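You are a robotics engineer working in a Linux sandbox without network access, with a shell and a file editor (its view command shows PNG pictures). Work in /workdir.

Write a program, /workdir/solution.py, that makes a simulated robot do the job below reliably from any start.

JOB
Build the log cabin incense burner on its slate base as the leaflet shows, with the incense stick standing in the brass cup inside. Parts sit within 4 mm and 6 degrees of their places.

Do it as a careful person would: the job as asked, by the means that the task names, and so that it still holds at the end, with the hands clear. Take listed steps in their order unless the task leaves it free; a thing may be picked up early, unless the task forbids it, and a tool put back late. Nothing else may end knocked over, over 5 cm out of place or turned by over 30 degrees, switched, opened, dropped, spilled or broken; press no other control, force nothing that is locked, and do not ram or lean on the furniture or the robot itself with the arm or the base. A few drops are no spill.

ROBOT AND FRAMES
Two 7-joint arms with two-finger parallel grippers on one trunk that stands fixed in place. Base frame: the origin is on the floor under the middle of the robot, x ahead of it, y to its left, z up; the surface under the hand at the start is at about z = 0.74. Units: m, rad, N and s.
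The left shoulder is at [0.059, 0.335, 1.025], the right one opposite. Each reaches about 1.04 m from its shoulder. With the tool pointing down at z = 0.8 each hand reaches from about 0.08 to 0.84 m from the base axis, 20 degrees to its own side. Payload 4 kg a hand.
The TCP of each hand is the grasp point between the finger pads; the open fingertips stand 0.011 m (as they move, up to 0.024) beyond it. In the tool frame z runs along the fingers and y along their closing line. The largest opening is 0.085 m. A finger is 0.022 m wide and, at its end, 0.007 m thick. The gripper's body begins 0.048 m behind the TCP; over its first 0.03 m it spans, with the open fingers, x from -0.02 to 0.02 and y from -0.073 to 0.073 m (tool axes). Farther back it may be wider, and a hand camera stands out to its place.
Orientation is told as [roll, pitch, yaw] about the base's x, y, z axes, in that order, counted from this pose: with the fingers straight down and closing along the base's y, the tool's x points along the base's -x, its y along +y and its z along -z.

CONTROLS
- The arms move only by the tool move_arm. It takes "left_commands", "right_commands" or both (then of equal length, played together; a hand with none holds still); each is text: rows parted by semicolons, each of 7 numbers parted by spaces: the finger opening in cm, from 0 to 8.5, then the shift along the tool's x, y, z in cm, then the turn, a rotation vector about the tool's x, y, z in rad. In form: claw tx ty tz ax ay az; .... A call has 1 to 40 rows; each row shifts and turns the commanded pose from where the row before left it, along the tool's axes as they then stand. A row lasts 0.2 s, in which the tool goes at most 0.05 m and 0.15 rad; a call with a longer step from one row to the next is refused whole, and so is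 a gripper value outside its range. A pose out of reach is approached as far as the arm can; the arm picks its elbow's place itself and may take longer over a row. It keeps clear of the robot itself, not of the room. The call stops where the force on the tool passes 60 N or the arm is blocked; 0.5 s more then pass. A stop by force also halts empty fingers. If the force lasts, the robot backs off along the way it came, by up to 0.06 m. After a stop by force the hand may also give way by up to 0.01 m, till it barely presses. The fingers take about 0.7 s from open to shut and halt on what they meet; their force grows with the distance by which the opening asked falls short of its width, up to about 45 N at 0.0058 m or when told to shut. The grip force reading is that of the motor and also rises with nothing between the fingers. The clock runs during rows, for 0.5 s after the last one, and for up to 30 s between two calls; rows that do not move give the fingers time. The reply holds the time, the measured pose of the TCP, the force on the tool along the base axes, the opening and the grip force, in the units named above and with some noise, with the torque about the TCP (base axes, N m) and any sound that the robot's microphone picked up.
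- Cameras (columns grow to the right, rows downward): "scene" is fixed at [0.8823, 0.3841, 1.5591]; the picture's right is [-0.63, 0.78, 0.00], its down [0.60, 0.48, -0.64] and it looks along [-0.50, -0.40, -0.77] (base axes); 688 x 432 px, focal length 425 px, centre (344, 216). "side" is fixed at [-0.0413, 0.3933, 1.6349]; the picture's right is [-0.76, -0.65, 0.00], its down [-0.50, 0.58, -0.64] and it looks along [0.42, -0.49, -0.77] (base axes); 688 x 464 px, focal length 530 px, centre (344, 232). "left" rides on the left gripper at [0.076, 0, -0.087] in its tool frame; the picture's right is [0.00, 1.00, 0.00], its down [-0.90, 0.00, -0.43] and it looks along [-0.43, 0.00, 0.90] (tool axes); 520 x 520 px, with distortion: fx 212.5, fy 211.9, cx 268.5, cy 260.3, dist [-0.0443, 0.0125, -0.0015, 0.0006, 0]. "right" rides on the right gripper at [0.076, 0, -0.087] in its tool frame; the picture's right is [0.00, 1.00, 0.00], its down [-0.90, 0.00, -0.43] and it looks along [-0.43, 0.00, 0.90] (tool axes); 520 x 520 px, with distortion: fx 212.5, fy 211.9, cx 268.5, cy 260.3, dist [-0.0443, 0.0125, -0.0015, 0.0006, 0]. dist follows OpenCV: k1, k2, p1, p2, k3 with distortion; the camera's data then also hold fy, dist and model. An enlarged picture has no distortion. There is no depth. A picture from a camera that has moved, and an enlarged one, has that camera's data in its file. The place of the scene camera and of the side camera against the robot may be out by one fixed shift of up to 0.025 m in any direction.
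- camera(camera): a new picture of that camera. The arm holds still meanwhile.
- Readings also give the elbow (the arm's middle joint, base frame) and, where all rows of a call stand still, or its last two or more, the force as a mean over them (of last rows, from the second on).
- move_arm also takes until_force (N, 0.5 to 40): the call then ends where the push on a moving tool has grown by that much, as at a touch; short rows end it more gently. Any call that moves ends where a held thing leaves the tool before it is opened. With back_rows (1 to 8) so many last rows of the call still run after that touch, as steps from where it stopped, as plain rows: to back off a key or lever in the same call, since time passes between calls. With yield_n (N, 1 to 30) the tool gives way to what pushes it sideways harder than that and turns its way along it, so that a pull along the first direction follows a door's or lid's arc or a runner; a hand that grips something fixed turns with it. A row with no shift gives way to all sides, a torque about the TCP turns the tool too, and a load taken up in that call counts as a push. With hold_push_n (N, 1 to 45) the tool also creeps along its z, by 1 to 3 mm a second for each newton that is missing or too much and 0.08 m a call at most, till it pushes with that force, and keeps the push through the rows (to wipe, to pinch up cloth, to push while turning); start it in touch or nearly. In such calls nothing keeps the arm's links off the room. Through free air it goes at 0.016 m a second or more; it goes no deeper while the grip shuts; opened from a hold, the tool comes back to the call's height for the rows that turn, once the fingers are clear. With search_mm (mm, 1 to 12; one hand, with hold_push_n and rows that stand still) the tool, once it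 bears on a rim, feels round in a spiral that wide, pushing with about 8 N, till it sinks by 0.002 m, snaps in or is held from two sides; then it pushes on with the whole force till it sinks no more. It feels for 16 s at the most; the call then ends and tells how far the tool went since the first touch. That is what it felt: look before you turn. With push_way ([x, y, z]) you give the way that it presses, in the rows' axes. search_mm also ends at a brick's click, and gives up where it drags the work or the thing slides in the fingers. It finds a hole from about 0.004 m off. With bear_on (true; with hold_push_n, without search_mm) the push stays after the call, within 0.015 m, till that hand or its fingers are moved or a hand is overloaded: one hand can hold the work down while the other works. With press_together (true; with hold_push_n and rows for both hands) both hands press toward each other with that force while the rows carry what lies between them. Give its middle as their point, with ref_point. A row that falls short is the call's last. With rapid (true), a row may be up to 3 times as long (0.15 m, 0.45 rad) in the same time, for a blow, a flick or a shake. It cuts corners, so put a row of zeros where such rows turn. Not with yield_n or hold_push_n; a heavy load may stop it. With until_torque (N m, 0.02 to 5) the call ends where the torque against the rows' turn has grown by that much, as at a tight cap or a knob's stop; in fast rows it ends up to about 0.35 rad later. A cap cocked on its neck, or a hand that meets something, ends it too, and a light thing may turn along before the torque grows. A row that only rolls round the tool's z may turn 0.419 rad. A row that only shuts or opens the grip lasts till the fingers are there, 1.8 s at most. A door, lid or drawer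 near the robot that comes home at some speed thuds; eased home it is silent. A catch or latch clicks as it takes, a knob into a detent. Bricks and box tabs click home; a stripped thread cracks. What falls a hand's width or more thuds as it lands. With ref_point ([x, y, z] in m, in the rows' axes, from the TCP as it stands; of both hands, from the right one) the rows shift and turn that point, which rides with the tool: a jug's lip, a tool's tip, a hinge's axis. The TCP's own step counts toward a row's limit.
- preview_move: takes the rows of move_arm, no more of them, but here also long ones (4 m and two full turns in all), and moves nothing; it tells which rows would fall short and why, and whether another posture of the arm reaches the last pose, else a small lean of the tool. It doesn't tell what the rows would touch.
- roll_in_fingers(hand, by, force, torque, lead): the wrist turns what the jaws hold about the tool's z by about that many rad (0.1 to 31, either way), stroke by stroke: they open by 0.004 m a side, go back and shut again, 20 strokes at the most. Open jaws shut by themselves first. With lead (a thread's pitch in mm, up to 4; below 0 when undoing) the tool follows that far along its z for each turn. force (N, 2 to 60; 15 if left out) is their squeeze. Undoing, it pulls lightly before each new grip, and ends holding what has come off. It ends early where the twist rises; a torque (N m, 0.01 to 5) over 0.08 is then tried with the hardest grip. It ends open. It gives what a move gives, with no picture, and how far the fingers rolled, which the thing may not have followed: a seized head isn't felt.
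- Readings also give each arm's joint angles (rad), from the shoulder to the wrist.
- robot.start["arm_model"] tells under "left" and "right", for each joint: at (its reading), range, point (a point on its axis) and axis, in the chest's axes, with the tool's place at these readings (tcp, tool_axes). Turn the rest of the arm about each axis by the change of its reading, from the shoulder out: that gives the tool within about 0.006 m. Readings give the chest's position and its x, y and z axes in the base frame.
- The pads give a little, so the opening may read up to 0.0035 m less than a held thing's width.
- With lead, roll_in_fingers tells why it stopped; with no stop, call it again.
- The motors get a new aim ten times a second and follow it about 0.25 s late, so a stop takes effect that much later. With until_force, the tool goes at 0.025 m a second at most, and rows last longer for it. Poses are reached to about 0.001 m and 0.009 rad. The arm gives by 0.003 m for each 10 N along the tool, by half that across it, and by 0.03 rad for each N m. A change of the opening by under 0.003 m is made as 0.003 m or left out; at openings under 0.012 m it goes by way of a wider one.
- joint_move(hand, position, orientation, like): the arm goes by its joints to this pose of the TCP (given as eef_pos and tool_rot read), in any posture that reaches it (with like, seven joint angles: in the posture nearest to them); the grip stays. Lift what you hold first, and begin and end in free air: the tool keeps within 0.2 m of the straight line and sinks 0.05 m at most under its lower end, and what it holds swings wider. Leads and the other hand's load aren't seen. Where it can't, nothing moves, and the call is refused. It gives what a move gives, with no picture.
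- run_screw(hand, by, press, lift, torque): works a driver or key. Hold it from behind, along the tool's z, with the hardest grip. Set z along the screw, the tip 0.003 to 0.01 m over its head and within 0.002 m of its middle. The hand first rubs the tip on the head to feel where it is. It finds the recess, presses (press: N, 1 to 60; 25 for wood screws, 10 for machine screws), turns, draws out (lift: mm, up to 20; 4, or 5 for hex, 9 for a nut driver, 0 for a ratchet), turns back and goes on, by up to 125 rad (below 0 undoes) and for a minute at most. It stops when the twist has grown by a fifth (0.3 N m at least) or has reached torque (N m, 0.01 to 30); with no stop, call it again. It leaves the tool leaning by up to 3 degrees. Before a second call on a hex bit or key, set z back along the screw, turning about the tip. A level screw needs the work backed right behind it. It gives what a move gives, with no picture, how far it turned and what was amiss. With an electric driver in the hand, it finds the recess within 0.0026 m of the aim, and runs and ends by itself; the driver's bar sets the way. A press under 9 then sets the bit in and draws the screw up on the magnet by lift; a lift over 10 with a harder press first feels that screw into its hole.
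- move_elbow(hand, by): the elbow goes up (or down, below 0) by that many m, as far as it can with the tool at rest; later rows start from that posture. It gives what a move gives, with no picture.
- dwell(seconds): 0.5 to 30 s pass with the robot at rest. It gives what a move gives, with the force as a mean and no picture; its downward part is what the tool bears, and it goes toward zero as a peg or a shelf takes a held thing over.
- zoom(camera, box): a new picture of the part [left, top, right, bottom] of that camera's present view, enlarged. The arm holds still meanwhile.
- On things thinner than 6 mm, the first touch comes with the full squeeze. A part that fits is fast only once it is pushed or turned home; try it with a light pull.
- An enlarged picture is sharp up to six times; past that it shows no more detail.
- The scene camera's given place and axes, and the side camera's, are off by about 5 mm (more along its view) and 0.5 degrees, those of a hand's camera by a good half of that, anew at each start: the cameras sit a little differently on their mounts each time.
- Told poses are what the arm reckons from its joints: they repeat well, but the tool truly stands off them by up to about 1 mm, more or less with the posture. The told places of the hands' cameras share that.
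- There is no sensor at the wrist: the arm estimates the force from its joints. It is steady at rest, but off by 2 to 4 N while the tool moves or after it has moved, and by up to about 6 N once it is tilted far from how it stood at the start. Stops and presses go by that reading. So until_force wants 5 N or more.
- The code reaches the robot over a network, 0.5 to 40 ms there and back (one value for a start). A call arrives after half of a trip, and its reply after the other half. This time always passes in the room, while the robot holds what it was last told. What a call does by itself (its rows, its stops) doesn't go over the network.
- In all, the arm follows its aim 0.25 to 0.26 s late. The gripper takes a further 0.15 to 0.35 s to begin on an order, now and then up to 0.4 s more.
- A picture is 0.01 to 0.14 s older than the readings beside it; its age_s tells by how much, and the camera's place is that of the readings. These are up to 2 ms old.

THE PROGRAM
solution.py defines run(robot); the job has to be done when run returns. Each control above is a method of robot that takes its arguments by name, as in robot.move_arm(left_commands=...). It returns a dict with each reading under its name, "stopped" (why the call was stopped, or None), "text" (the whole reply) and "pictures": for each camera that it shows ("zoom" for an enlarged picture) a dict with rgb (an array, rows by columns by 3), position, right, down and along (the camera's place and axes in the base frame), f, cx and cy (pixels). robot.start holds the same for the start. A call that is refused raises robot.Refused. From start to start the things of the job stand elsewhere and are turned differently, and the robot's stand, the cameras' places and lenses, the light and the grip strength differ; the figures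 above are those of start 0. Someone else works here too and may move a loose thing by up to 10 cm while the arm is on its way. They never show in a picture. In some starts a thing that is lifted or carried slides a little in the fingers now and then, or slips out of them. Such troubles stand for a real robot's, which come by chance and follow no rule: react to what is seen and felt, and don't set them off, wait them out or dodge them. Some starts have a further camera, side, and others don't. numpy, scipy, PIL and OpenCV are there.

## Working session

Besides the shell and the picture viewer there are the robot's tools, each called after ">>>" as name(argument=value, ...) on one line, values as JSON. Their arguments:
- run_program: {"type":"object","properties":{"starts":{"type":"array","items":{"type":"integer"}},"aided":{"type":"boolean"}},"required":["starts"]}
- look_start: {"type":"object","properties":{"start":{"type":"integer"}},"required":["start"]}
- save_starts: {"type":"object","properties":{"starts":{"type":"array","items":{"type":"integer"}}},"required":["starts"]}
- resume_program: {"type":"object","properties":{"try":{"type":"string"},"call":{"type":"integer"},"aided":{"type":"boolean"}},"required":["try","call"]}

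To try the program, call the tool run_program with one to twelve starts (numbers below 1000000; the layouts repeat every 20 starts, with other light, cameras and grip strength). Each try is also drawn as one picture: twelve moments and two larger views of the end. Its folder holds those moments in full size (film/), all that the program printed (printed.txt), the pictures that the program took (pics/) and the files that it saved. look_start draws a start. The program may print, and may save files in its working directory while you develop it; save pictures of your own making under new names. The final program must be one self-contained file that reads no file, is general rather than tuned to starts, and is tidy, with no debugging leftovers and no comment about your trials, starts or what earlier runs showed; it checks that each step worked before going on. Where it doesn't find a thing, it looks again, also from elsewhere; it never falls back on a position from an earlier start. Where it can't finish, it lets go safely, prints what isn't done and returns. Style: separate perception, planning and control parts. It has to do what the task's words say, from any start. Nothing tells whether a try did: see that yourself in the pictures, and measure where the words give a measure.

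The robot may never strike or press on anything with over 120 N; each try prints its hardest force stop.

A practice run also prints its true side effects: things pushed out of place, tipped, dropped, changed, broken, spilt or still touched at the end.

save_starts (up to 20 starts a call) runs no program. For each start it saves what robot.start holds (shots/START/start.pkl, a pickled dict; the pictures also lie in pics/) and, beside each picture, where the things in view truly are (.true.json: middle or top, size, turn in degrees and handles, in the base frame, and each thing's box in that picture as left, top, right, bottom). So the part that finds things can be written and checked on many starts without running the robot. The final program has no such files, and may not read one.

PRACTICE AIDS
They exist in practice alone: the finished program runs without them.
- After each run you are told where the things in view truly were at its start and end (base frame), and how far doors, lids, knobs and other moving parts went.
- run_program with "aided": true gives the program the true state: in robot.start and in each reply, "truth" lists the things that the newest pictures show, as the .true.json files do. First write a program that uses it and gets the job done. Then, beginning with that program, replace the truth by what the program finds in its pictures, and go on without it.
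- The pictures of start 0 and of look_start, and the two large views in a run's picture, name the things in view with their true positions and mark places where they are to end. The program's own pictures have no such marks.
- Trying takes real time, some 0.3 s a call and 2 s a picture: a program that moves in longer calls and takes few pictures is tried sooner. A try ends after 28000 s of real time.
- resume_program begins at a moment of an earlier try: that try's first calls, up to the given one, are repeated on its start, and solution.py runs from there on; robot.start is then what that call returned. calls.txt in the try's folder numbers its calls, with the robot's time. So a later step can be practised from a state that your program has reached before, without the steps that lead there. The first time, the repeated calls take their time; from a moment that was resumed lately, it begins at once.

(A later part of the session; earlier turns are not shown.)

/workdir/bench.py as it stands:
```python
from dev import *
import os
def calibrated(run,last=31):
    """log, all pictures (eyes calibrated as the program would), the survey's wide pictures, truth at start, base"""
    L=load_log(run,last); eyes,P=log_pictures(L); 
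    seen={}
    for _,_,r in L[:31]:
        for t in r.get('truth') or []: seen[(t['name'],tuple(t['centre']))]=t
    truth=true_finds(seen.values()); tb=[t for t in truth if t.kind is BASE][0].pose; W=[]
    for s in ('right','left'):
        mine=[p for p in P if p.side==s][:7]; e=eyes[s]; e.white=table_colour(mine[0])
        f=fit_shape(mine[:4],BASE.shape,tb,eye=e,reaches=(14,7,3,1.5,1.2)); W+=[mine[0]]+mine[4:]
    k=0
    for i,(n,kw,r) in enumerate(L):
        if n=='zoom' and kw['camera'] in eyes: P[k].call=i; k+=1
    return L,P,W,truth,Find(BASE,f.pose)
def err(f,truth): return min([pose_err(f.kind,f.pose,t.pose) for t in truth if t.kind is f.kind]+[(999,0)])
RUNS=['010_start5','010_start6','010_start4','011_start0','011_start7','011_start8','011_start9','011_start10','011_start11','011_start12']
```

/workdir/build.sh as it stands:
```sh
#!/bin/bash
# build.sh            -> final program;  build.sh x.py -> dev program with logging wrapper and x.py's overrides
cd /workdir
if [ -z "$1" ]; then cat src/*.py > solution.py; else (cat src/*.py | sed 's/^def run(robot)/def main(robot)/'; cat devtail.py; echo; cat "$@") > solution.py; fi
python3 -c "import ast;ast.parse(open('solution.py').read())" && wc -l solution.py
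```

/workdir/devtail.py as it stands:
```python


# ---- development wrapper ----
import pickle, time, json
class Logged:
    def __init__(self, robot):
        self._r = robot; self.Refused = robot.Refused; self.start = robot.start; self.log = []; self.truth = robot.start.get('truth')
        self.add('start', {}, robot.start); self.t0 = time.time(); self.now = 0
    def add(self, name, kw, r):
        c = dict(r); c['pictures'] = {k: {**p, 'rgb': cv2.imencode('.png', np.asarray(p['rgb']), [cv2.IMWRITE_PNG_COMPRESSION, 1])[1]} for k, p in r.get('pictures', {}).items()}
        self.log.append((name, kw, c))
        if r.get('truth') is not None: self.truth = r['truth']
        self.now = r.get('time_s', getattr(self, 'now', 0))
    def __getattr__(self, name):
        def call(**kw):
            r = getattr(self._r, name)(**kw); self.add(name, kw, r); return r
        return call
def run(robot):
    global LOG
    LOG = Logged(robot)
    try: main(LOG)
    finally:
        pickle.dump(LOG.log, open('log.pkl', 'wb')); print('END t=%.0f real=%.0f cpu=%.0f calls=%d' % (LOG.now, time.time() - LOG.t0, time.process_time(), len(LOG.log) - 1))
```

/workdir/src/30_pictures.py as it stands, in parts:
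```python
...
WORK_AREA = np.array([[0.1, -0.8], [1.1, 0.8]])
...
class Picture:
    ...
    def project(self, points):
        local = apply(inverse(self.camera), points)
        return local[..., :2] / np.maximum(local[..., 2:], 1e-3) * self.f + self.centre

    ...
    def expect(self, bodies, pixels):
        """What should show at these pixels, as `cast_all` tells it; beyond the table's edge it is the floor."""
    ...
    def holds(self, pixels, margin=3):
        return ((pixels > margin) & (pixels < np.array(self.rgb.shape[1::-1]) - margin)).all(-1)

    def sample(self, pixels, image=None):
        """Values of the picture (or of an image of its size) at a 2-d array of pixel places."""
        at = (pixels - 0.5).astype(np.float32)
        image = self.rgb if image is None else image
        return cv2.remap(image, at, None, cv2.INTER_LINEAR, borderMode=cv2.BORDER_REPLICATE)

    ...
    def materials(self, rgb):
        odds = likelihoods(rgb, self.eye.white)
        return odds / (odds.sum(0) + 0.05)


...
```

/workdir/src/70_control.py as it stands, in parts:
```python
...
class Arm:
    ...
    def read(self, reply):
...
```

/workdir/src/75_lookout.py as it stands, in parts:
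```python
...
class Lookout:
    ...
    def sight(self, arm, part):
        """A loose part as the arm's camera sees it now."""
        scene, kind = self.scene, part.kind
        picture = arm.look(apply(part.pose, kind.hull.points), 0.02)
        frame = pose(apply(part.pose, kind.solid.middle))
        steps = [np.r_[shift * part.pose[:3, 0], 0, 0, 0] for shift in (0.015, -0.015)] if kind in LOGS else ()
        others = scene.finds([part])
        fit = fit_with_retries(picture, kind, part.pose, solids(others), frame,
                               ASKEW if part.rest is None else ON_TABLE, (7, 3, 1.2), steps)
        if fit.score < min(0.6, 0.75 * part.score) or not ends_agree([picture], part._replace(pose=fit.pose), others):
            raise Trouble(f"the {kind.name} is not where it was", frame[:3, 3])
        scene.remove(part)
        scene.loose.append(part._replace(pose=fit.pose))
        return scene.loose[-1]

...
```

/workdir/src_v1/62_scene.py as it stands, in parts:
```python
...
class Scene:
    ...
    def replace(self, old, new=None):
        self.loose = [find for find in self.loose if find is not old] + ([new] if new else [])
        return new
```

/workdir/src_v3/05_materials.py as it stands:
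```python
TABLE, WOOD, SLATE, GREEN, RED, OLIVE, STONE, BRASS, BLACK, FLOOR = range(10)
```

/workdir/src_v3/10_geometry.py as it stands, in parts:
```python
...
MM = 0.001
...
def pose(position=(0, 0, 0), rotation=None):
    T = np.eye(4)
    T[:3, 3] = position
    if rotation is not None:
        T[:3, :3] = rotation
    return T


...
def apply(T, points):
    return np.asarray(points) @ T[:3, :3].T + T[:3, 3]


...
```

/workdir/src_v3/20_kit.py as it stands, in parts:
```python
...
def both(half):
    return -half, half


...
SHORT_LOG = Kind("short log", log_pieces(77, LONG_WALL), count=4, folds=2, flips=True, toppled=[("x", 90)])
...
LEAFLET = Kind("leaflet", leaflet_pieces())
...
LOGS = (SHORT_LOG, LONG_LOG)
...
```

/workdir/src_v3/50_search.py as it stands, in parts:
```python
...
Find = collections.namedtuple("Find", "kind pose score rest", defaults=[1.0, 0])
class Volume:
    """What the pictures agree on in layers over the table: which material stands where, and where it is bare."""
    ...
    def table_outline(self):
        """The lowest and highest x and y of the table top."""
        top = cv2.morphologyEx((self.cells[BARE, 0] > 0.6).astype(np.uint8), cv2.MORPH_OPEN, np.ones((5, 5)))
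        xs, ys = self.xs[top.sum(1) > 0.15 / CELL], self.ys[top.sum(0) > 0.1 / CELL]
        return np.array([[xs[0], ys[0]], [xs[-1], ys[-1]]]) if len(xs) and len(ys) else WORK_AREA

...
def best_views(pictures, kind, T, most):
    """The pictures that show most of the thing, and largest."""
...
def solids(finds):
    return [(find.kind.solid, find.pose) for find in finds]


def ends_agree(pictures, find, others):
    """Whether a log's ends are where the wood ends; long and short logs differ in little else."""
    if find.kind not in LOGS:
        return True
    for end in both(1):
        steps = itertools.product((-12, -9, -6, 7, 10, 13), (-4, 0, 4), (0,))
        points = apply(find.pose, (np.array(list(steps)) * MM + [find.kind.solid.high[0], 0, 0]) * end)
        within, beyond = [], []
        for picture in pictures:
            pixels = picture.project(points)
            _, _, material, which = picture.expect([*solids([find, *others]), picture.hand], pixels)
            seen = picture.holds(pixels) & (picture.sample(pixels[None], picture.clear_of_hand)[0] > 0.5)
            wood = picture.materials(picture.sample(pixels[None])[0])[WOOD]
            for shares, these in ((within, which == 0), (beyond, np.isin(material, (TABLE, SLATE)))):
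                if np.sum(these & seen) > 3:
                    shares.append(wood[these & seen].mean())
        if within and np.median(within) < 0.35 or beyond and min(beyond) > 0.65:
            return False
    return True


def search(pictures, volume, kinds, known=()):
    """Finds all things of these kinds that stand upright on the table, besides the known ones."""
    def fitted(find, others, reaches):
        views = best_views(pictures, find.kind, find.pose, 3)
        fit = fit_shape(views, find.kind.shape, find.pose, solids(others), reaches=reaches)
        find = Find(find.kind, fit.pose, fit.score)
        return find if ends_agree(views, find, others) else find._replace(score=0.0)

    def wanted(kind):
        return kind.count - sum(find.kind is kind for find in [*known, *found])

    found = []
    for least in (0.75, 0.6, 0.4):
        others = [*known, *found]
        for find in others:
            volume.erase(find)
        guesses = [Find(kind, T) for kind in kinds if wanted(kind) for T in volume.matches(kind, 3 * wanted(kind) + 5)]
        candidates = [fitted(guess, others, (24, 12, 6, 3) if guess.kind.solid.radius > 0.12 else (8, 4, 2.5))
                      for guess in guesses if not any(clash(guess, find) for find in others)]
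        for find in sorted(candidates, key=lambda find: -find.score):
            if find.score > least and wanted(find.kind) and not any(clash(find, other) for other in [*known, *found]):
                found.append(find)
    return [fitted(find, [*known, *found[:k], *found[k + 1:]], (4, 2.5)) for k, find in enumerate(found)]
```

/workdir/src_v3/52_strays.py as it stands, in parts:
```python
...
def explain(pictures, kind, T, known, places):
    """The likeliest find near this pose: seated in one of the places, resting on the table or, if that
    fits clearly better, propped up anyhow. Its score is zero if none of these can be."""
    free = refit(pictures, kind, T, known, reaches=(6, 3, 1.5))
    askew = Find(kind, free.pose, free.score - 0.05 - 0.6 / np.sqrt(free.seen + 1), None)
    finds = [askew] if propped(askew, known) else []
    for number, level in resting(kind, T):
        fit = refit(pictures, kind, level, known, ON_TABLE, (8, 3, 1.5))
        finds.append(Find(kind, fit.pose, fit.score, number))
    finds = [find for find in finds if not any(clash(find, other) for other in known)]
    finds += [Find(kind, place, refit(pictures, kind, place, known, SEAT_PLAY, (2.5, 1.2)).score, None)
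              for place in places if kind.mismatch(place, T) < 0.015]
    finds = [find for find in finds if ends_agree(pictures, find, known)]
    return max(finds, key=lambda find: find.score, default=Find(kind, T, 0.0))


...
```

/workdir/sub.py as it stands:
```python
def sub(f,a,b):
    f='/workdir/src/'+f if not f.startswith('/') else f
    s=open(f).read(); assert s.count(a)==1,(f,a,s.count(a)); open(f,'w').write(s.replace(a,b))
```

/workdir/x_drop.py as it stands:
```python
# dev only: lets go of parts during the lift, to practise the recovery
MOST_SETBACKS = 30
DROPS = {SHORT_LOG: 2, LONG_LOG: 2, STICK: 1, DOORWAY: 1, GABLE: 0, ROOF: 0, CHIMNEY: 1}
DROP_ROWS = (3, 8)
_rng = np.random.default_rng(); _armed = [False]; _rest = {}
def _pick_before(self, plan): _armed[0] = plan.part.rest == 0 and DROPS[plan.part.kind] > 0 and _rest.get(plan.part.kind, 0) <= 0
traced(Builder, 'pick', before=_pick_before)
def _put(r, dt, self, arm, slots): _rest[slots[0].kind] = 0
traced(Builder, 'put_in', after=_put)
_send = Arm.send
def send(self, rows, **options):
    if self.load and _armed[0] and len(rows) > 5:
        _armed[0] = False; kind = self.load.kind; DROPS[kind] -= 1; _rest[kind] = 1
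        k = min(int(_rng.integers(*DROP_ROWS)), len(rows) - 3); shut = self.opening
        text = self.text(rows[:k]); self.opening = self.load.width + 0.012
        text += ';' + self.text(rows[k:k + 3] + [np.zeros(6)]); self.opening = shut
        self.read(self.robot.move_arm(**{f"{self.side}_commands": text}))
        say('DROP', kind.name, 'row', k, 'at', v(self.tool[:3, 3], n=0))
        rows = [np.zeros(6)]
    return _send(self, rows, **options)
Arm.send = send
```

View /tmp/m.png

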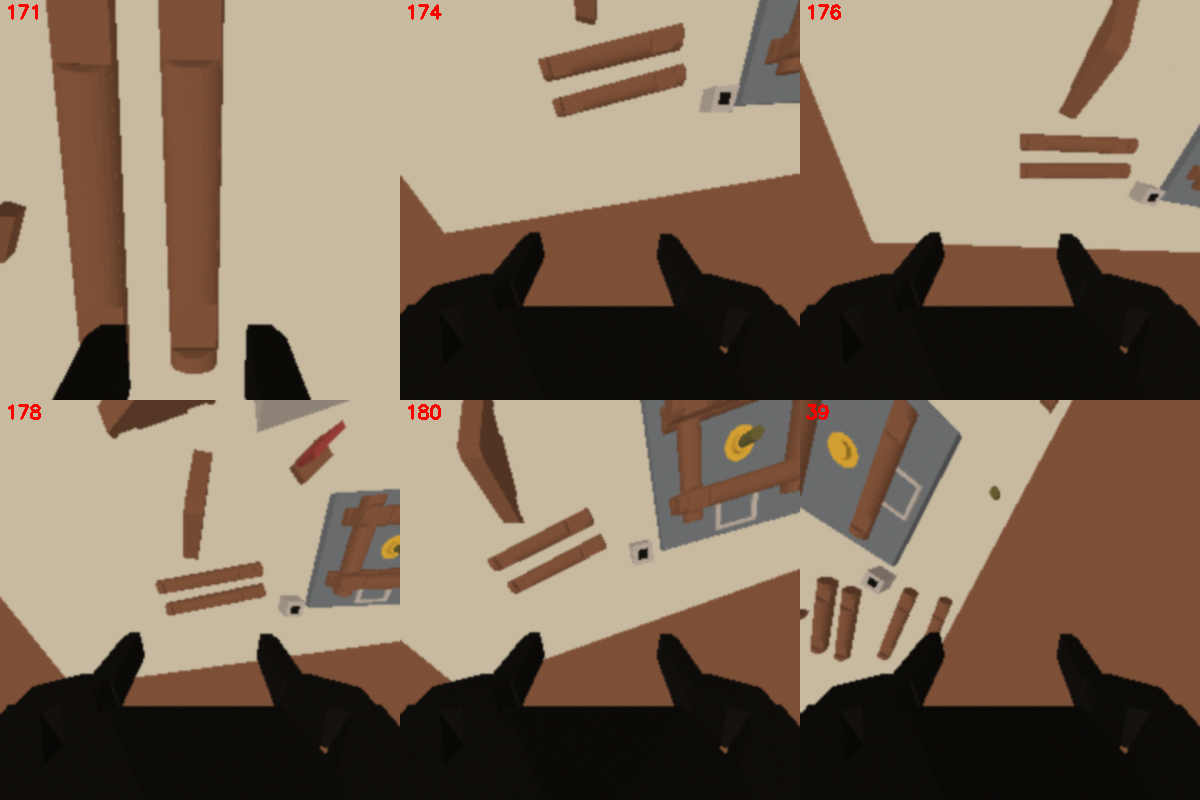

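```bash
cd /workdir && cat t26.py; cat > t32.py <<'EOF'
from bench import *
for run in sys.argv[1:]:
    L,P,W,truth,base=calibrated(run)
    leaf=[t for t in truth if t.kind is LEAFLET]
    tab=Volume(W,WORK_AREA,leaf).table_outline()
    pts=np.vstack([apply(t.pose,t.kind.hull.points) for t in truth if t.kind is not LEAFLET])
    print(run,np.round(tab.ravel(),3),'things',np.round(pts.min(0)[:2],3),np.round(pts.max(0)[:2],3),flush=True)
EOF
export OMP_NUM_THREADS=1; python3 t32.py 012_start13 012_start14 012_start15 012_start16 012_start17 012_start18 012_start19 012_start1 010_start4 010_start5 010_start6 011_start0 011_start7 011_start8 011_start9 011_start10 011_start11 011_start12
```

```text
from bench import *
for run in sys.argv[1:] or RUNS:
    L,P,W,truth,base=calibrated(run); t1=time.time()
    lf=search(W,Volume(W,WORK_AREA),[LEAFLET],[base])
    table=Volume(W,WORK_AREA,lf).table_outline()
    for p in W: p.eye.table=table
    F=lf+search(W,Volume(W,WORK_AREA,lf),PARTS,[base]+lf)
    missed=[t for t in truth if t.kind is not BASE and not any(f.kind is t.kind and pose_err(f.kind,f.pose,t.pose)[0]<6 for f in F)]
    print(run,'t %.0f'%(time.time()-t1),np.round(table.ravel(),2),len(F),*['%s %.2f %.0f/%.0f;'%(f.kind.name.split()[0],f.score,*err(f,truth)) for f in F if f.score<0.7 or err(f,truth)[0]>4 or f.kind is LEAFLET],*['MISSED %s %s'%(t.kind.name,np.round(t.pose[:2,3],2)) for t in missed],flush=True)
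012_start13 [ 0.22  -0.596  0.932  0.696] things [ 0.237 -0.465] [0.743 0.497]
012_start14 [ 0.272 -0.596  0.98   0.692] things [ 0.308 -0.485] [0.816 0.533]
012_start15 [ 0.22  -0.692  0.928  0.596] things [ 0.216 -0.567] [0.754 0.354]
012_start16 [ 0.368 -0.596  1.076  0.692] things [ 0.369 -0.469] [0.896 0.486]
012_start17 [ 0.272 -0.644  0.98   0.644] things [ 0.292 -0.479] [0.838 0.497]
012_start18 [ 0.22  -0.644  0.932  0.644] things [ 0.237 -0.545] [0.764 0.398]
012_start19 [ 0.32  -0.644  1.012  0.64 ] things [ 0.34  -0.561] [0.786 0.432]
012_start1 [ 0.272 -0.596  0.98   0.692] things [ 0.308 -0.485] [0.816 0.533]
010_start4 [ 0.272 -0.596  0.98   0.692] things [ 0.271 -0.51 ] [0.729 0.517]
010_start5 [ 0.22  -0.696  0.928  0.592] things [ 0.219 -0.539] [0.647 0.35 ]
010_start6 [ 0.22  -0.596  0.928  0.692] things [ 0.219 -0.471] [0.735 0.48 ]
011_start0 [ 0.22  -0.644  0.928  0.644] things [ 0.221 -0.549] [0.68 0.41]
011_start7 [ 0.268 -0.692  0.976  0.596] things [ 0.285 -0.596] [0.749 0.385]
011_start8 [ 0.316 -0.692  1.028  0.596] things [ 0.327 -0.559] [0.764 0.39 ]
011_start9 [ 0.268 -0.696  0.976  0.592] things [ 0.293 -0.619] [0.853 0.357]
011_start10 [ 0.32  -0.696  1.028  0.592] things [ 0.317 -0.556] [0.877 0.453]
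011_start11 [ 0.32  -0.696  1.028  0.596] things [ 0.318 -0.505] [0.827 0.351]
011_start12 [ 0.22  -0.692  0.928  0.592] things [ 0.248 -0.604] [0.815 0.333]
```

```bash
cd /workdir && python3 - <<'EOF'
from sub import sub
s=open('src/50_search.py').read()
a=s.index('def ends_agree'); b=s.index('def search(')
s=s[:a]+'''def length_credit(pictures, find, others):
    """How far to believe that a log is of its kind, from 0 to 1: long and short ones differ in little but
    where the wood ends, and that cannot be told against a wooden floor."""
    if find.kind not in LOGS:
        return 1.0
    rows = np.array(list(itertools.product((-34, -26, -18, -12, -9, -6, 7, 10, 13), (-4, 0, 4), (0,)))) * MM
    credit = 1.0
    for end in both(1):
        points = apply(find.pose, (rows + [find.kind.solid.high[0], 0, 0]) * end)
        shares = collections.defaultdict(list)
        for picture in pictures:
            pixels = picture.project(points)
            _, _, material, which = picture.expect([*solids([find, *others]), picture.hand], pixels)
            seen = picture.holds(pixels) & (picture.sample(pixels[None], picture.clear_of_hand)[0] > 0.5)
            odds = picture.materials(picture.sample(pixels[None])[0])
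            stretches = [("tip", (which == 0) & (rows[:, 0] > -0.015), 1 - odds[WOOD]),
                         ("beyond", np.isin(material, (TABLE, SLATE)), odds[WOOD]),
                         *((x, (which == 0) & (rows[:, 0] == x), odds[TABLE]) for x in rows[:9:3, 0])]
            for name, these, amiss in stretches:
                if np.sum(these & seen) > 2:
                    shares[name].append(amiss[these & seen].mean())
        if any((min if name == "beyond" else np.median)(values) > 0.65 for name, values in shares.items()):
            return 0.0
        if any((np.abs(points[10, :2] - p.eye.table.mean(0)) > np.ptp(p.eye.table, axis=0) / 2).any() for p in pictures):
            credit = 0.8
    return credit


'''+s[b:]
s=s.replace('''        find = Find(find.kind, fit.pose, fit.score)
        return find if ends_agree(views, find, others) else find._replace(score=0.0)
''','''        return Find(find.kind, fit.pose, fit.score * length_credit(views, Find(find.kind, fit.pose), others))
''')
open('src/50_search.py','w').write(s)
sub('52_strays.py','''    finds = [find for find in finds if ends_agree(pictures, find, known)]
''','''    finds = [find._replace(score=find.score * length_credit(pictures, find, known)) for find in finds]
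''')
sub('75_lookout.py','not ends_agree([picture], part._replace(pose=fit.pose), others)','not length_credit([picture], Find(kind, fit.pose), others)')
EOF
cat > t33.py <<'EOF'
from bench import *
for run in sys.argv[1:]:
    L,P,W,truth,base=calibrated(run)
    leaf=[t for t in truth if t.kind is LEAFLET]; tab=Volume(W,WORK_AREA,leaf).table_outline()
    for p in W: p.eye.table=tab
    good=[];bad=[];single=[]
    for t in truth:
        if t.kind not in LOGS: continue
        others=[o for o in truth if o is not t]; V=best_views(W,t.kind,t.pose,3)
        good.append(length_credit(V,t,others)); single+=[length_credit([p],t,others) for p in V]
        other=LOGS[t.kind is SHORT_LOG]
        bad+=[length_credit(V,Find(other,t.pose@pose((s,0,0))),others) for s in(-.02,.02)]
    print(run,'true',[g for g in good if g<1],'single',sum(g==0 for g in single),'of',len(single),'wrong',[b for b in bad if b>0],flush=True)
EOF
export OMP_NUM_THREADS=1; python3 t33.py 012_start13 012_start14 012_start15 012_start16 012_start17 012_start18 012_start19 012_start1 010_start4 010_start5 010_start6 011_start0 011_start7 011_start8 011_start9 011_start10 011_start11 011_start12
```

```text
012_start13 true [] single 0 of 22 wrong []
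012_start14 true [] single 0 of 24 wrong []
012_start15 true [] single 0 of 24 wrong []
012_start16 true [] single 0 of 23 wrong [0.8]
012_start17 true [] single 0 of 24 wrong []
012_start18 true [] single 0 of 24 wrong []
012_start19 true [] single 0 of 23 wrong []
012_start1 true [] single 0 of 24 wrong []
010_start4 true [] single 1 of 22 wrong []
010_start5 true [] single 0 of 23 wrong []
010_start6 true [] single 0 of 24 wrong [0.8]
011_start0 true [] single 0 of 23 wrong []
011_start7 true [] single 0 of 24 wrong []
011_start8 true [] single 0 of 23 wrong []
011_start9 true [] single 0 of 24 wrong []
011_start10 true [] single 0 of 24 wrong []
011_start11 true [] single 0 of 24 wrong []
011_start12 true [] single 0 of 23 wrong []
```

```bash
cd /workdir && ./build.sh x_trace.py x_drop.py
```

```text
2018 solution.py
```

>>> run_program(starts=[23,26], aided=true)

```text
start 23: the program ran to its end; ended at 1045 s after 703 calls; force stops 0; side effects: burner long0 on the floor; picture: runs/013_start23/film.png
truly, at the start (base frame, m): slate base middle [0.549, -0.085, 0.754], turned -98.0 degrees; incense stick middle [0.361, -0.149, 0.755], turned -35.0 degrees; short notched log middle [0.407, -0.507, 0.753], turned 99.0 degrees; long notched log middle [0.354, 0.155, 0.753], turned -87.0 degrees; short notched log middle [0.418, -0.286, 0.753], turned -7.0 degrees; long notched log middle [0.428, 0.172, 0.753], turned -92.0 degrees; short notched log middle [0.436, -0.37, 0.753], turned -11.0 degrees; long notched log middle [0.52, 0.227, 0.753], turned -88.0 degrees; short notched log middle [0.528, -0.541, 0.753], turned 150.0 degrees; long notched log middle [0.566, 0.23, 0.753], turned -90.0 degrees; cabin gable middle [0.806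, 0.252, 0.772], turned 93.0 degrees; cabin gable middle [0.678, 0.229, 0.772], turned 160.0 degrees; cabin doorway middle [0.709, 0.054, 0.768], turned -54.0 degrees; cabin roof middle [0.64, -0.34, 0.786], turned -90.0 degrees; stone chimney middle [0.481, 0.079, 0.757], turned 170.0 degrees
truly, at the end (base frame, m): slate base middle [0.549, -0.085, 0.754], turned -98.0 degrees; incense stick middle [0.563, -0.087, 0.774], turned 93.0 degrees; short notched log middle [0.573, -0.017, 0.769], turned 172.0 degrees; long notched log middle [0.14, 0.097, 0.013], turned -53.0 degrees; short notched log middle [0.412, -0.296, 0.753], turned -11.0 degrees; long notched log middle [0.513, -0.079, 0.782], turned -98.0 degrees; short notched log middle [0.553, -0.156, 0.769], turned -8.0 degrees; long notched log middle [0.613, -0.092, 0.782], turned -98.0 degrees; short notched log middle [0.572, -0.02, 0.798], turned 171.0 degrees; long notched log middle [0.565, 0.23, 0.753], turned -90.0 degrees; cabin gable middle [0.806, 0.252, 0.772], turned 93.0 degrees; cabin gable middle [0.678, 0.229, 0.772], turned 160.0 degrees; cabin doorway middle [0.709, 0.054, 0.768], turned -54.0 degrees; cabin roof middle [0.64, -0.34, 0.786], turned -90.0 degrees; stone chimney middle [0.483, 0.078, 0.757], turned 173.0 degrees
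the incense stick slipped out of the fingers; looking again
the short log slipped out of the fingers; looking again
the short log slipped out of the fingers; looking again
the long log slipped out of the fingers; looking again
the long log slipped out of the fingers; looking again
the short log does not go into its place; looking again
stopped: there is no place to put the short log down
not done: short log, short log, long log, long log, doorway, gable, gable, roof, chimney
END t=1045 real=1699 cpu=184 calls=703

start 26: the program ran to its end; ended at 1041 s after 690 calls; force stops 0; side effects: none; picture: runs/013_start26/film.png
truly, at the start (base frame, m): slate base middle [0.506, 0.064, 0.754], turned 13.0 degrees; incense stick middle [0.519, -0.117, 0.755], turned -152.0 degrees; short notched log middle [0.357, -0.426, 0.753], turned -153.0 degrees; long notched log middle [0.293, 0.383, 0.753], turned -91.0 degrees; short notched log middle [0.312, -0.158, 0.753], turned 3.0 degrees; long notched log middle [0.343, 0.348, 0.753], turned -88.0 degrees; short notched log middle [0.332, -0.25, 0.753], turned 2.0 degrees; long notched log middle [0.409, 0.382, 0.753], turned -86.0 degrees; short notched log middle [0.296, -0.322, 0.753], turned 2.0 degrees; long notched log middle [0.476, 0.344, 0.753], turned -97.0 degrees; cabin gable middle [0.572, 0.309, 0.772], turned 96.0 degrees; cabin gable middle [0.717, 0.306, 0.772], turned 94.0 degrees; cabin doorway middle [0.267, -0.009, 0.768], turned 173.0 degrees; cabin roof middle [0.545, -0.252, 0.786], turned -87.0 degrees; stone chimney middle [0.306, 0.055, 0.757], turned -135.0 degrees; log cabin leaflet middle [0.791, -0.039, 0.873], turned -89.0 degrees
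truly, at the end (base frame, m): slate base middle [0.506, 0.064, 0.754], turned 13.0 degrees; incense stick middle [0.503, 0.077, 0.774], turned -152.0 degrees; short notched log middle [0.436, 0.063, 0.795], turned -77.0 degrees; long notched log middle [0.493, 0.127, 0.782], turned -168.0 degrees; short notched log middle [0.572, 0.093, 0.769], turned 102.0 degrees; long notched log middle [0.495, 0.126, 0.815], turned 12.0 degrees; short notched log middle [0.435, 0.062, 0.769], turned -77.0 degrees; long notched log middle [0.515, 0.029, 0.782], turned -168.0 degrees; short notched log middle [0.573, 0.093, 0.795], turned 103.0 degrees; long notched log middle [0.428, 0.249, 0.753], turned -173.0 degrees; cabin gable middle [0.572, 0.309, 0.772], turned 96.0 degrees; cabin gable middle [0.717, 0.306, 0.772], turned 94.0 degrees; cabin doorway middle [0.267, -0.009, 0.768], turned 173.0 degrees; cabin roof middle [0.545, -0.252, 0.786], turned -87.0 degrees; stone chimney middle [0.306, 0.055, 0.757], turned -135.0 degrees
the incense stick slipped out of the fingers; looking again
the right hand did not get to where it was sent; looking again
the short log slipped out of the fingers; looking again
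the short log slipped out of the fingers; looking again
the long log slipped out of the fingers; looking again
the long log slipped out of the fingers; looking again
the long log does not go into its place; looking again
the long log does not go into its place; looking again
stopped: there is no place to put the long log down
not done: long log, long log, doorway, gable, gable, roof, chimney
END t=1041 real=1735 cpu=168 calls=690
```

```bash
cd /workdir; grep -v "   fit \|   explain\|search " runs/013_start26/trace.txt | cut -c1-230 | head -120
```

```text
  51.0 #30 PICK 0s left incense stick 0.88 [518 -118 755] r0; of 240 z [-0.00 -0.00 -1.00] open 28 cost 0.6
  69.2 #35   move left True  left [1.0 0.2 0.5] 0.3deg F [-0.7 0.4 -0.4] gap 28.1 sq 0
  71.1 #36   grasp #1 gap 13.9 sq 24
  73.5 #38 DROP incense stick row 5 at [503 74 889]
  74.7 #39 TROUBLE the incense stick slipped out of the fingers [503 75 888] 3.6s after grasp []
  75.8 #40 REVIEW [503 75]
  83.7 #48 stray 2s incense stick -> incense stick 0.41 [528 -3 764] rNone up[-0.78 -0.57 0.27];
  83.7 #48 stray 2s incense stick -> incense stick 0.41 [528 -3 764] rNone up[-0.78 -0.57 0.27];
  83.7 #48 reviewed 4s built 0 missing ['incense stick'] TRUE incensestick [526 0 763] y-85.0 t90
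  83.7 #48 REVIEW [620 0]
  94.5 #56 stray 2s incense stick -> incense stick 0.00 [526 1 759] r0;
  94.5 #56 stray 2s incense stick -> incense stick 0.00 [526 1 759] r0;
  94.5 #56 reviewed 4s built 0 missing ['incense stick'] TRUE incensestick [526 0 763] y-85.0 t90
  94.5 #56 REVIEW [380 0]
 106.1 #64 stray 2s incense stick -> incense stick 0.41 [529 -4 765] rNone up[0.91 -0.41 0.00];
 106.1 #64 stray 2s incense stick -> incense stick 0.41 [529 -4 765] rNone up[0.91 -0.41 0.00];
 106.1 #64 reviewed 4s built 0 missing ['incense stick'] TRUE incensestick [526 0 763] y-85.0 t90
 106.1 #64 REVIEW [620 260]
 118.5 #72 stray 2s incense stick -> incense stick 0.35 [524 1 764] rNone up[-0.16 0.98 -0.15];
 118.5 #72 stray 3s long log -> long log 0.61 [478 346 754] r1 up[-0.00 1.00 0.00];
 118.5 #72 stray 2s incense stick -> incense stick 0.35 [524 1 764] rNone up[-0.16 0.98 -0.15];
 118.5 #72 reviewed 7s built 0 missing ['incense stick'] TRUE
 118.5 #72 REVIEW [380 260]
 133.4 #80 stray 1s incense stick -> incense stick 0.00 [524 13 781] r0;
 133.4 #80 stray 1s incense stick -> incense stick 0.00 [524 13 781] r0;
 133.4 #80 reviewed 3s built 0 missing ['incense stick'] TRUE
 133.4 #80 REVIEW [620 -260]
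 148.3 #89 stray 1s incense stick -> incense stick 0.63 [527 -2 766] rNone up[-0.79 -0.61 -0.05];
 148.3 #89 reviewed 2s built 0 missing [] incense stick 0.63 [527 -2 766] rNone up[-0.79 -0.61 -0.05]; TRUE
 148.3 #89 PICK 0s none 240
 148.3 #89 PICK 0s right incense stick 0.63 [527 -2 766] rNone up[-0.79 -0.61 -0.05]; of 23040 z [-0.61 0.23 -0.75] open 28 cost 7.5
 157.3 #94   move right False stopped in row 2 (right hand): the force on the tool changed by as much as was asked; the  left [0.3 2.1 -8.6] 0.2deg F [2.6 0.1 1.3] gap 28.1 sq 0
 157.3 #94 TROUBLE the right hand did not get to where it was sent [540 -9 792] 86.2s after grasp ['stopped in row 2 (right hand): the force on the tool changed by as muc']
 158.5 #95 REVIEW [540 -9]
 166.7 #103 reviewed 0s built 0 missing [] incense stick 0.57 [526 -0 763] rNone up[-0.98 -0.19 -0.08]; TRUE incensestick [526 0 763] y-85.0 t90
 166.7 #103 PICK 0s none 240
 166.7 #103 PICK 0s none 23040
 166.7 #103 PICK 9s right incense stick 0.57 [526 -0 763] rNone up[-0.98 -0.19 -0.08]; of 23040 z [0.09 -0.11 -0.99] open 38 cost 6.2
 182.9 #108   move right True  left [0.4 -0.4 0.2] 0.5deg F [2.8 -1.4 0.6] gap 37.9 sq 1
 184.0 #109   grasp #2 gap 30.0 sq 31
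 184.0 #110 LANDING 0s incense stick 1.00 [352 -45 747] r1 up[0.00 -1.00 0.00];
 190.5 #114   move right False stopped in row 1 (right hand): the force on the tool changed by as much as was asked; the  left [0.8 0.1 -3.0] 0.2deg F [0.9 -2.6 2.3] gap 30.0 sq 25
 194.3 #117 REVIEW [352 -60]
 204.9 #125 reviewed 1s built 0 missing [] incense stick 0.90 [354 -46 747] r1 up[0.00 1.00 0.00]; TRUE incensestick [354 -45 747] y-1.0 t90
 204.9 #125 PICK 0s none 240
 204.9 #125 PICK 0s right incense stick 0.90 [354 -46 747] r1 up[0.00 1.00 0.00]; of 23040 z [-0.01 -0.64 -0.77] open 28 cost 5.0
 212.5 #130   move right True  left [-0.6 -0.2 -0.3] 0.3deg F [1.9 -1.0 3.1] gap 28.1 sq 0
 214.3 #131   grasp #3 gap 13.9 sq 24
 214.3 #132 LANDING 0s incense stick 1.00 [532 -90 755] r0;
 222.7 #136   move right False stopped in row 1 (right hand): the force on the tool changed by as much as was asked; the  left [0.3 0.2 -2.2] 0.4deg F [1.7 -2.8 2.8] gap 13.9 sq 23
 226.1 #139 REVIEW [532 -90]
 236.5 #147 reviewed 1s built 0 missing [] TRUE
 236.5 #147 PICK 0s right incense stick 0.93 [531 -90 756] r0; of 240 z [-0.00 -0.00 -1.00] open 28 cost 0.5
 242.6 #152   move right True  left [0.6 -1.1 0.5] 0.1deg F [3.4 -2.8 1.3] gap 28.3 sq 0
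 243.9 #153   grasp #4 gap 13.7 sq 26
 249.7 #161   move right True  left [-0.3 0.3 0.1] 0.2deg F [2.4 -1.6 -0.5] gap 13.7 sq 27
 252.3 #164 PICK 0s left short log 0.96 [312 -159 754] r0; of 168 z [0.00 -0.00 -1.00] open 40 cost 1.4
 266.6 #170   move left True  left [-0.1 0.4 0.2] 0.5deg F [-0.8 -0.8 -0.2] gap 40.0 sq 0
 267.9 #171   grasp #5 gap 26.0 sq 31
 270.1 #173 DROP short log row 3 at [372 -102 880]
 271.4 #174 TROUBLE the short log slipped out of the fingers [372 -103 880] 3.5s after grasp []
 272.5 #175 REVIEW [372 -103]
 287.5 #184 stray 3s short log -> short log 0.98 [351 -175 754] r0;
 287.5 #184 reviewed 3s built 1 missing [] TRUE
 287.5 #184 PICK 0s left short log 0.98 [351 -175 754] r0; of 168 z [0.00 0.00 -1.00] open 40 cost 1.3
 299.9 #186   move left True  left [-4.2 -1.7 1.2] 0.4deg F [-0.3 -0.8 0.2] gap 40.0 sq 0
 303.1 #190   move left True  left [0.2 -0.1 0.3] 0.3deg F [-0.3 0.4 -0.2] gap 40.0 sq 0
 304.7 #191   grasp #6 gap 26.0 sq 32
 312.5 #199   move left True  left [-0.4 -0.3 -1.1] 0.4deg F [-1.4 0.9 3.8] gap 26.0 sq 31
 315.1 #202 PICK 0s left short log 0.96 [332 -250 754] r0; of 168 z [-0.00 -0.00 -1.00] open 40 cost 1.3
 322.1 #207   move left True  left [0.3 0.1 0.8] 0.4deg F [-0.9 0.0 0.6] gap 40.0 sq 0
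 323.4 #208   grasp #7 gap 26.0 sq 32
 325.9 #210 DROP short log row 4 at [372 -126 880]
 327.0 #211 TROUBLE the short log slipped out of the fingers [372 -126 880] 3.6s after grasp []
 328.2 #212 REVIEW [372 -126]
 342.2 #221 stray 3s short log -> short log 0.97 [350 -179 754] r0;
 342.2 #221 reviewed 4s built 2 missing [] TRUE
 342.2 #221 PICK 0s left short log 0.97 [350 -179 754] r0; of 168 z [-0.00 0.00 -1.00] open 40 cost 1.4
 357.7 #227   move left True  left [0.4 0.5 0.8] 0.4deg F [0.0 0.3 1.0] gap 40.0 sq 0
 359.3 #228   grasp #8 gap 26.0 sq 32
 366.3 #236   move left True  left [0.0 -0.0 -0.4] 0.2deg F [-1.4 -0.4 1.0] gap 26.0 sq 32
 368.9 #239 PICK 0s left long log 0.67 [479 343 753] r0; of 168 z [0.00 0.00 -1.00] open 40 cost 0.5
 374.8 #244   move left True  left [0.4 0.4 0.4] 0.1deg F [-0.3 -0.2 0.5] gap 40.0 sq 0
 375.9 #245   grasp #9 gap 26.0 sq 32
 378.4 #247 DROP long log row 5 at [499 165 880]
 379.5 #248 TROUBLE the long log slipped out of the fingers [500 165 880] 3.6s after grasp []
 380.8 #249 REVIEW [500 165]
 390.9 #257 stray 3s long log -> long log 0.75 [479 244 754] r1 up[-0.00 1.00 -0.00];
 390.9 #257 reviewed 4s built 3 missing [] long log 0.74 [479 244 754] r1 up[-0.00 1.00 -0.00]; TRUE shortlog [572 93 769] y102.0 t180 longlog [475 244 753] y-126.0 t90
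 390.9 #257 PICK 0s left long log 0.62 [412 382 754] r0; of 168 z [-0.00 -0.00 -1.00] open 40 cost 0.9
 403.2 #262   move left True  left [-0.9 -0.3 -0.4] 0.4deg F [-1.2 -1.0 0.9] gap 40.0 sq 0
 404.8 #263   grasp #10 gap 26.0 sq 32
 412.2 #271   move left True  left [-0.4 0.3 -1.3] 0.2deg F [-0.7 -0.4 3.3] gap 26.0 sq 32
 414.8 #274 PICK 0s left long log 0.71 [347 349 753] r0; of 168 z [-0.09 -0.00 -1.00] open 41 cost 2.1
 421.5 #279   move left True  left [-0.3 -0.6 0.2] 0.3deg F [-1.3 -0.7 -0.8] gap 41.3 sq 0
 422.6 #280   grasp #11 gap 26.0 sq 31
 424.9 #282 DROP long log row 4 at [405 257 881]
 426.2 #283 TROUBLE the long log slipped out of the fingers [405 257 881] 3.6s after grasp []
 427.4 #284 REVIEW [405 257]
 437.0 #292 stray 3s long log -> long log 0.72 [329 314 753] r1 up[0.00 1.00 0.00];
 437.0 #292 stray 3s long log -> long log 0.60 [289 390 754] r1 up[0.00 1.00 0.00];
 437.0 #292 reviewed 7s built 4 missing [] long log 0.60 [477 243 755] r1 up[-0.00 1.00 -0.00]; long log 0.71 [329 314 754] r1 up[0.00 1.00 0.00]; TRUE shortlog [572 93 769] y102.0 t180 longlog [327 313 753] y-117.0 t180 longlog [
 437.0 #292 PICK 0s right long log 0.51 [289 390 753] r0; of 168 z [0.03 0.21 -0.98] open 40 cost 3.5
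 456.0 #298   move right True  left [-0.3 0.4 -0.1] 0.2deg F [1.5 -1.4 0.5] gap 39.6 sq 0
 457.3 #299   grasp #12 gap 26.0 sq 32
 464.7 #307   move right True  left [-0.7 -0.4 -2.5] 0.1deg F [2.1 -1.5 4.2] gap 26.0 sq 32
 468.0 #310 PICK 0s right short log 0.97 [357 -426 754] r0; of 168 z [0.00 0.00 -1.00] open 40 cost 1.9
 475.1 #315   move right True  left [0.6 0.4 -0.4] 0.3deg F [0.5 -2.7 1.8] gap 40.4 sq 0
 476.4 #316   grasp #13 gap 26.0 sq 32
 483.8 #324   move right True  left [-0.1 0.4 -1.1] 0.4deg F [2.2 -1.7 1.4] gap 26.0 sq 32
 486.4 #327 PICK 0s left short log 0.94 [296 -322 753] r0; of 168 z [-0.00 -0.00 -1.00] open 40 cost 2.5
 500.8 #333   move left True  left [-0.8 1.0 0.2] 0.5deg F [0.4 -0.6 0.5] gap 40.4 sq 0
 502.6 #334   grasp #14 gap 26.0 sq 32
 510.4 #342   move left True  left [-0.8 -0.3 -2.0] 0.3deg F [-1.2 0.5 3.2] gap 26.0 sq 32
 513.0 #345 PICK 0s none 168
 513.0 #345 PICK 0s none 6480
 513.0 #345 ROLL ('left', '[-28.1 20.9 0.0]')
 522.8 #349   move left True  left [0.1 0.2 -1.0] 0.2deg F [-0.1 -1.2 3.6] gap 37.2 sq 0
 525.2 #351 REVIEW [477 243]
 533.0 #359 stray 3s long log -> long log 0.79 [455 261 754] r1 up[-0.00 1.00 0.00];
```

View /workdir/runs/013_start26/film.png

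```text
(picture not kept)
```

```bash
cd /workdir && grep -v "   fit \|   explain\|search \|move.*True.*sq 0\|stray" runs/013_start26/trace.txt | sed -n '/#345 ROLL/,$p' | cut -c1-260 | head -70
```

```text
 513.0 #345 ROLL ('left', '[-28.1 20.9 0.0]')
 525.2 #351 REVIEW [477 243]
 533.0 #359 reviewed 4s built 7 missing [] long log 0.66 [329 315 753] r1 up[0.00 1.00 0.00]; long log 0.79 [455 261 754] r1 up[-0.00 1.00 0.00]; TRUE shortlog [572 93 769] y102.0 t180 longlog [327 313 753] y-117.0 t180 longlog [452 261 753] y-133.0 t90
 533.0 #359 PICK 0s none 168
 533.0 #359 PICK 0s none 6480
 533.0 #359 ROLL ('right', '[31.1 -16.1 0.0]')
 552.6 #366 REVIEW [329 315]
 566.4 #375 reviewed 4s built 7 missing [] long log 0.68 [452 259 753] r1 up[-0.00 1.00 0.00]; TRUE longlog [353 302 753] y-117.0 t180 longlog [452 261 753] y-133.0 t90
 566.4 #375 PICK 0s left long log 0.72 [355 301 753] r0; of 168 z [-0.10 -0.18 -0.98] open 40 cost 1.8
 579.0 #381   grasp #15 gap 26.0 sq 32
 587.6 #389   move left True  left [-0.8 0.2 -1.8] 0.5deg F [-0.6 0.6 3.4] gap 26.0 sq 32
 590.8 #392 PICK 0s none 168
 590.8 #392 PICK 0s none 6480
 590.8 #392 ROLL ('left', '[-25.2 24.3 0.0]')
 597.2 #396   move left True  left [-0.7 -0.3 -1.7] 0.2deg F [1.4 -0.4 3.9] gap 36.4 sq 1
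 599.6 #398 REVIEW [452 259]
 607.5 #406 reviewed 4s built 8 missing [] long log 0.80 [437 283 754] r1 up[-0.00 1.00 -0.00]; TRUE shortlog [572 93 769] y102.0 t180 longlog [516 29 808] y13.0 t180 longlog [434 283 753] y-139.0 t90
 607.5 #406 PICK 0s none 168
 607.5 #406 PICK 0s none 6480
 607.5 #406 ROLL ('left', '[-22.2 27.0 0.0]')
 617.3 #410   move left True  left [-0.1 0.2 -1.6] 0.2deg F [0.6 -1.3 2.6] gap 36.4 sq 1
 619.6 #412 REVIEW [437 283]
 628.0 #420 reviewed 6s built 8 missing [] long log 0.87 [418 311 753] r1 up[0.00 1.00 0.00]; TRUE shortlog [572 93 769] y102.0 t180 longlog [416 310 753] y-160.0 t90
 628.0 #420 PICK 0s none 168
 628.0 #420 PICK 0s none 6480
 628.0 #420 ROLL ('left', '[11.4 -33.1 0.0]')
 642.3 #426 REVIEW [418 311]
 651.2 #434 reviewed 3s built 8 missing [] long log 0.82 [424 283 752] r1 up[-0.00 1.00 -0.00]; TRUE longlog [425 284 753] y-163.0 t90
 651.2 #434 PICK 0s none 168
 651.2 #434 PICK 0s none 6480
 651.2 #434 ROLL ('left', '[9.7 -33.6 0.0]')
 661.1 #438   move left True  left [0.5 -1.6 -2.3] 0.2deg F [-1.7 2.0 5.6] gap 35.5 sq 1
 663.5 #440 REVIEW [424 283]
 672.4 #448 reviewed 3s built 8 missing [] long log 0.82 [433 254 752] r1 up[-0.00 1.00 -0.00]; TRUE shortlog [572 93 769] y102.0 t180 longlog [433 255 753] y-163.0 t90
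 672.4 #448 PICK 0s none 168
 672.4 #448 PICK 0s none 6480
 672.4 #448 ROLL ('left', '[-9.7 33.6 0.0]')
 685.1 #454 REVIEW [433 254]
 693.7 #462 reviewed 6s built 8 missing [] long log 0.84 [426 281 753] r1 up[0.00 1.00 0.00]; TRUE shortlog [572 93 769] y102.0 t180 longlog [516 29 808] y13.0 t180 longlog [425 281 753] y-169.0 t90
 693.7 #462 PICK 0s none 168
 693.7 #462 PICK 0s none 6480
 693.7 #462 ROLL ('left', '[6.2 -34.5 0.0]')
 710.9 #468 REVIEW [426 281]
 720.9 #476 reviewed 6s built 8 missing [] long log 0.71 [436 249 753] r1 up[-0.00 1.00 -0.00]; TRUE shortlog [572 93 769] y102.0 t180 longlog [435 250 753] y-151.0 t90
 720.9 #476 PICK 0s none 168
 720.9 #476 PICK 0s none 6480
 720.9 #476 ROLL ('left', '[-16.4 30.9 0.0]')
 735.1 #482 REVIEW [436 249]
 743.7 #490 reviewed 3s built 8 missing [] long log 0.89 [423 278 753] r1 up[-0.00 1.00 -0.00]; TRUE shortlog [572 93 769] y102.0 t180 longlog [516 29 808] y13.0 t180 longlog [421 278 753] y-161.0 t90
 743.7 #490 PICK 0s none 168
 743.7 #490 PICK 0s none 6480
 743.7 #490 ROLL ('left', '[10.4 -33.4 0.0]')
 755.8 #496 REVIEW [423 278]
 764.5 #504 reviewed 3s built 8 missing [] long log 0.80 [429 251 752] r1 up[0.00 1.00 0.00]; TRUE shortlog [572 93 769] y102.0 t180 longlog [430 251 753] y-166.0 t90
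 764.5 #504 PICK 0s none 168
 764.5 #504 PICK 0s none 6480
 764.5 #504 ROLL ('left', '[7.6 -34.2 0.0]')
 777.6 #510 REVIEW [429 251]
 787.1 #518 reviewed 4s built 8 missing [] long log 0.84 [436 219 752] r1 up[0.00 1.00 0.00]; TRUE shortlog [572 93 769] y102.0 t180 longlog [516 29 808] y13.0 t180 longlog [436 220 753] y-165.0 t90
 787.1 #518 PICK 0s none 168
 787.1 #518 PICK 0s none 6480
 787.1 #518 ROLL ('left', '[8.3 -34.0 0.0]')
 797.0 #522   move left True  left [-0.2 -0.4 -2.4] 0.4deg F [-1.4 2.1 6.1] gap 35.5 sq 1
 799.5 #524 REVIEW [436 219]
 808.1 #532 reviewed 4s built 8 missing [] long log 0.85 [445 188 752] r1 up[0.00 1.00 -0.00]; TRUE shortlog [572 93 769] y102.0 t180 longlog [516 29 808] y13.0 t180 longlog [444 190 753] y-163.0 t90
 808.1 #532 PICK 0s none 168
 808.1 #532 PICK 0s none 6480
 808.1 #532 ROLL ('left', '[-9.5 33.7 0.0]')
 818.3 #536   move left True  left [-0.6 1.7 -2.0] 0.3deg F [0.4 -3.3 6.2] gap 36.4 sq 1
 820.6 #538 REVIEW [445 188]
```

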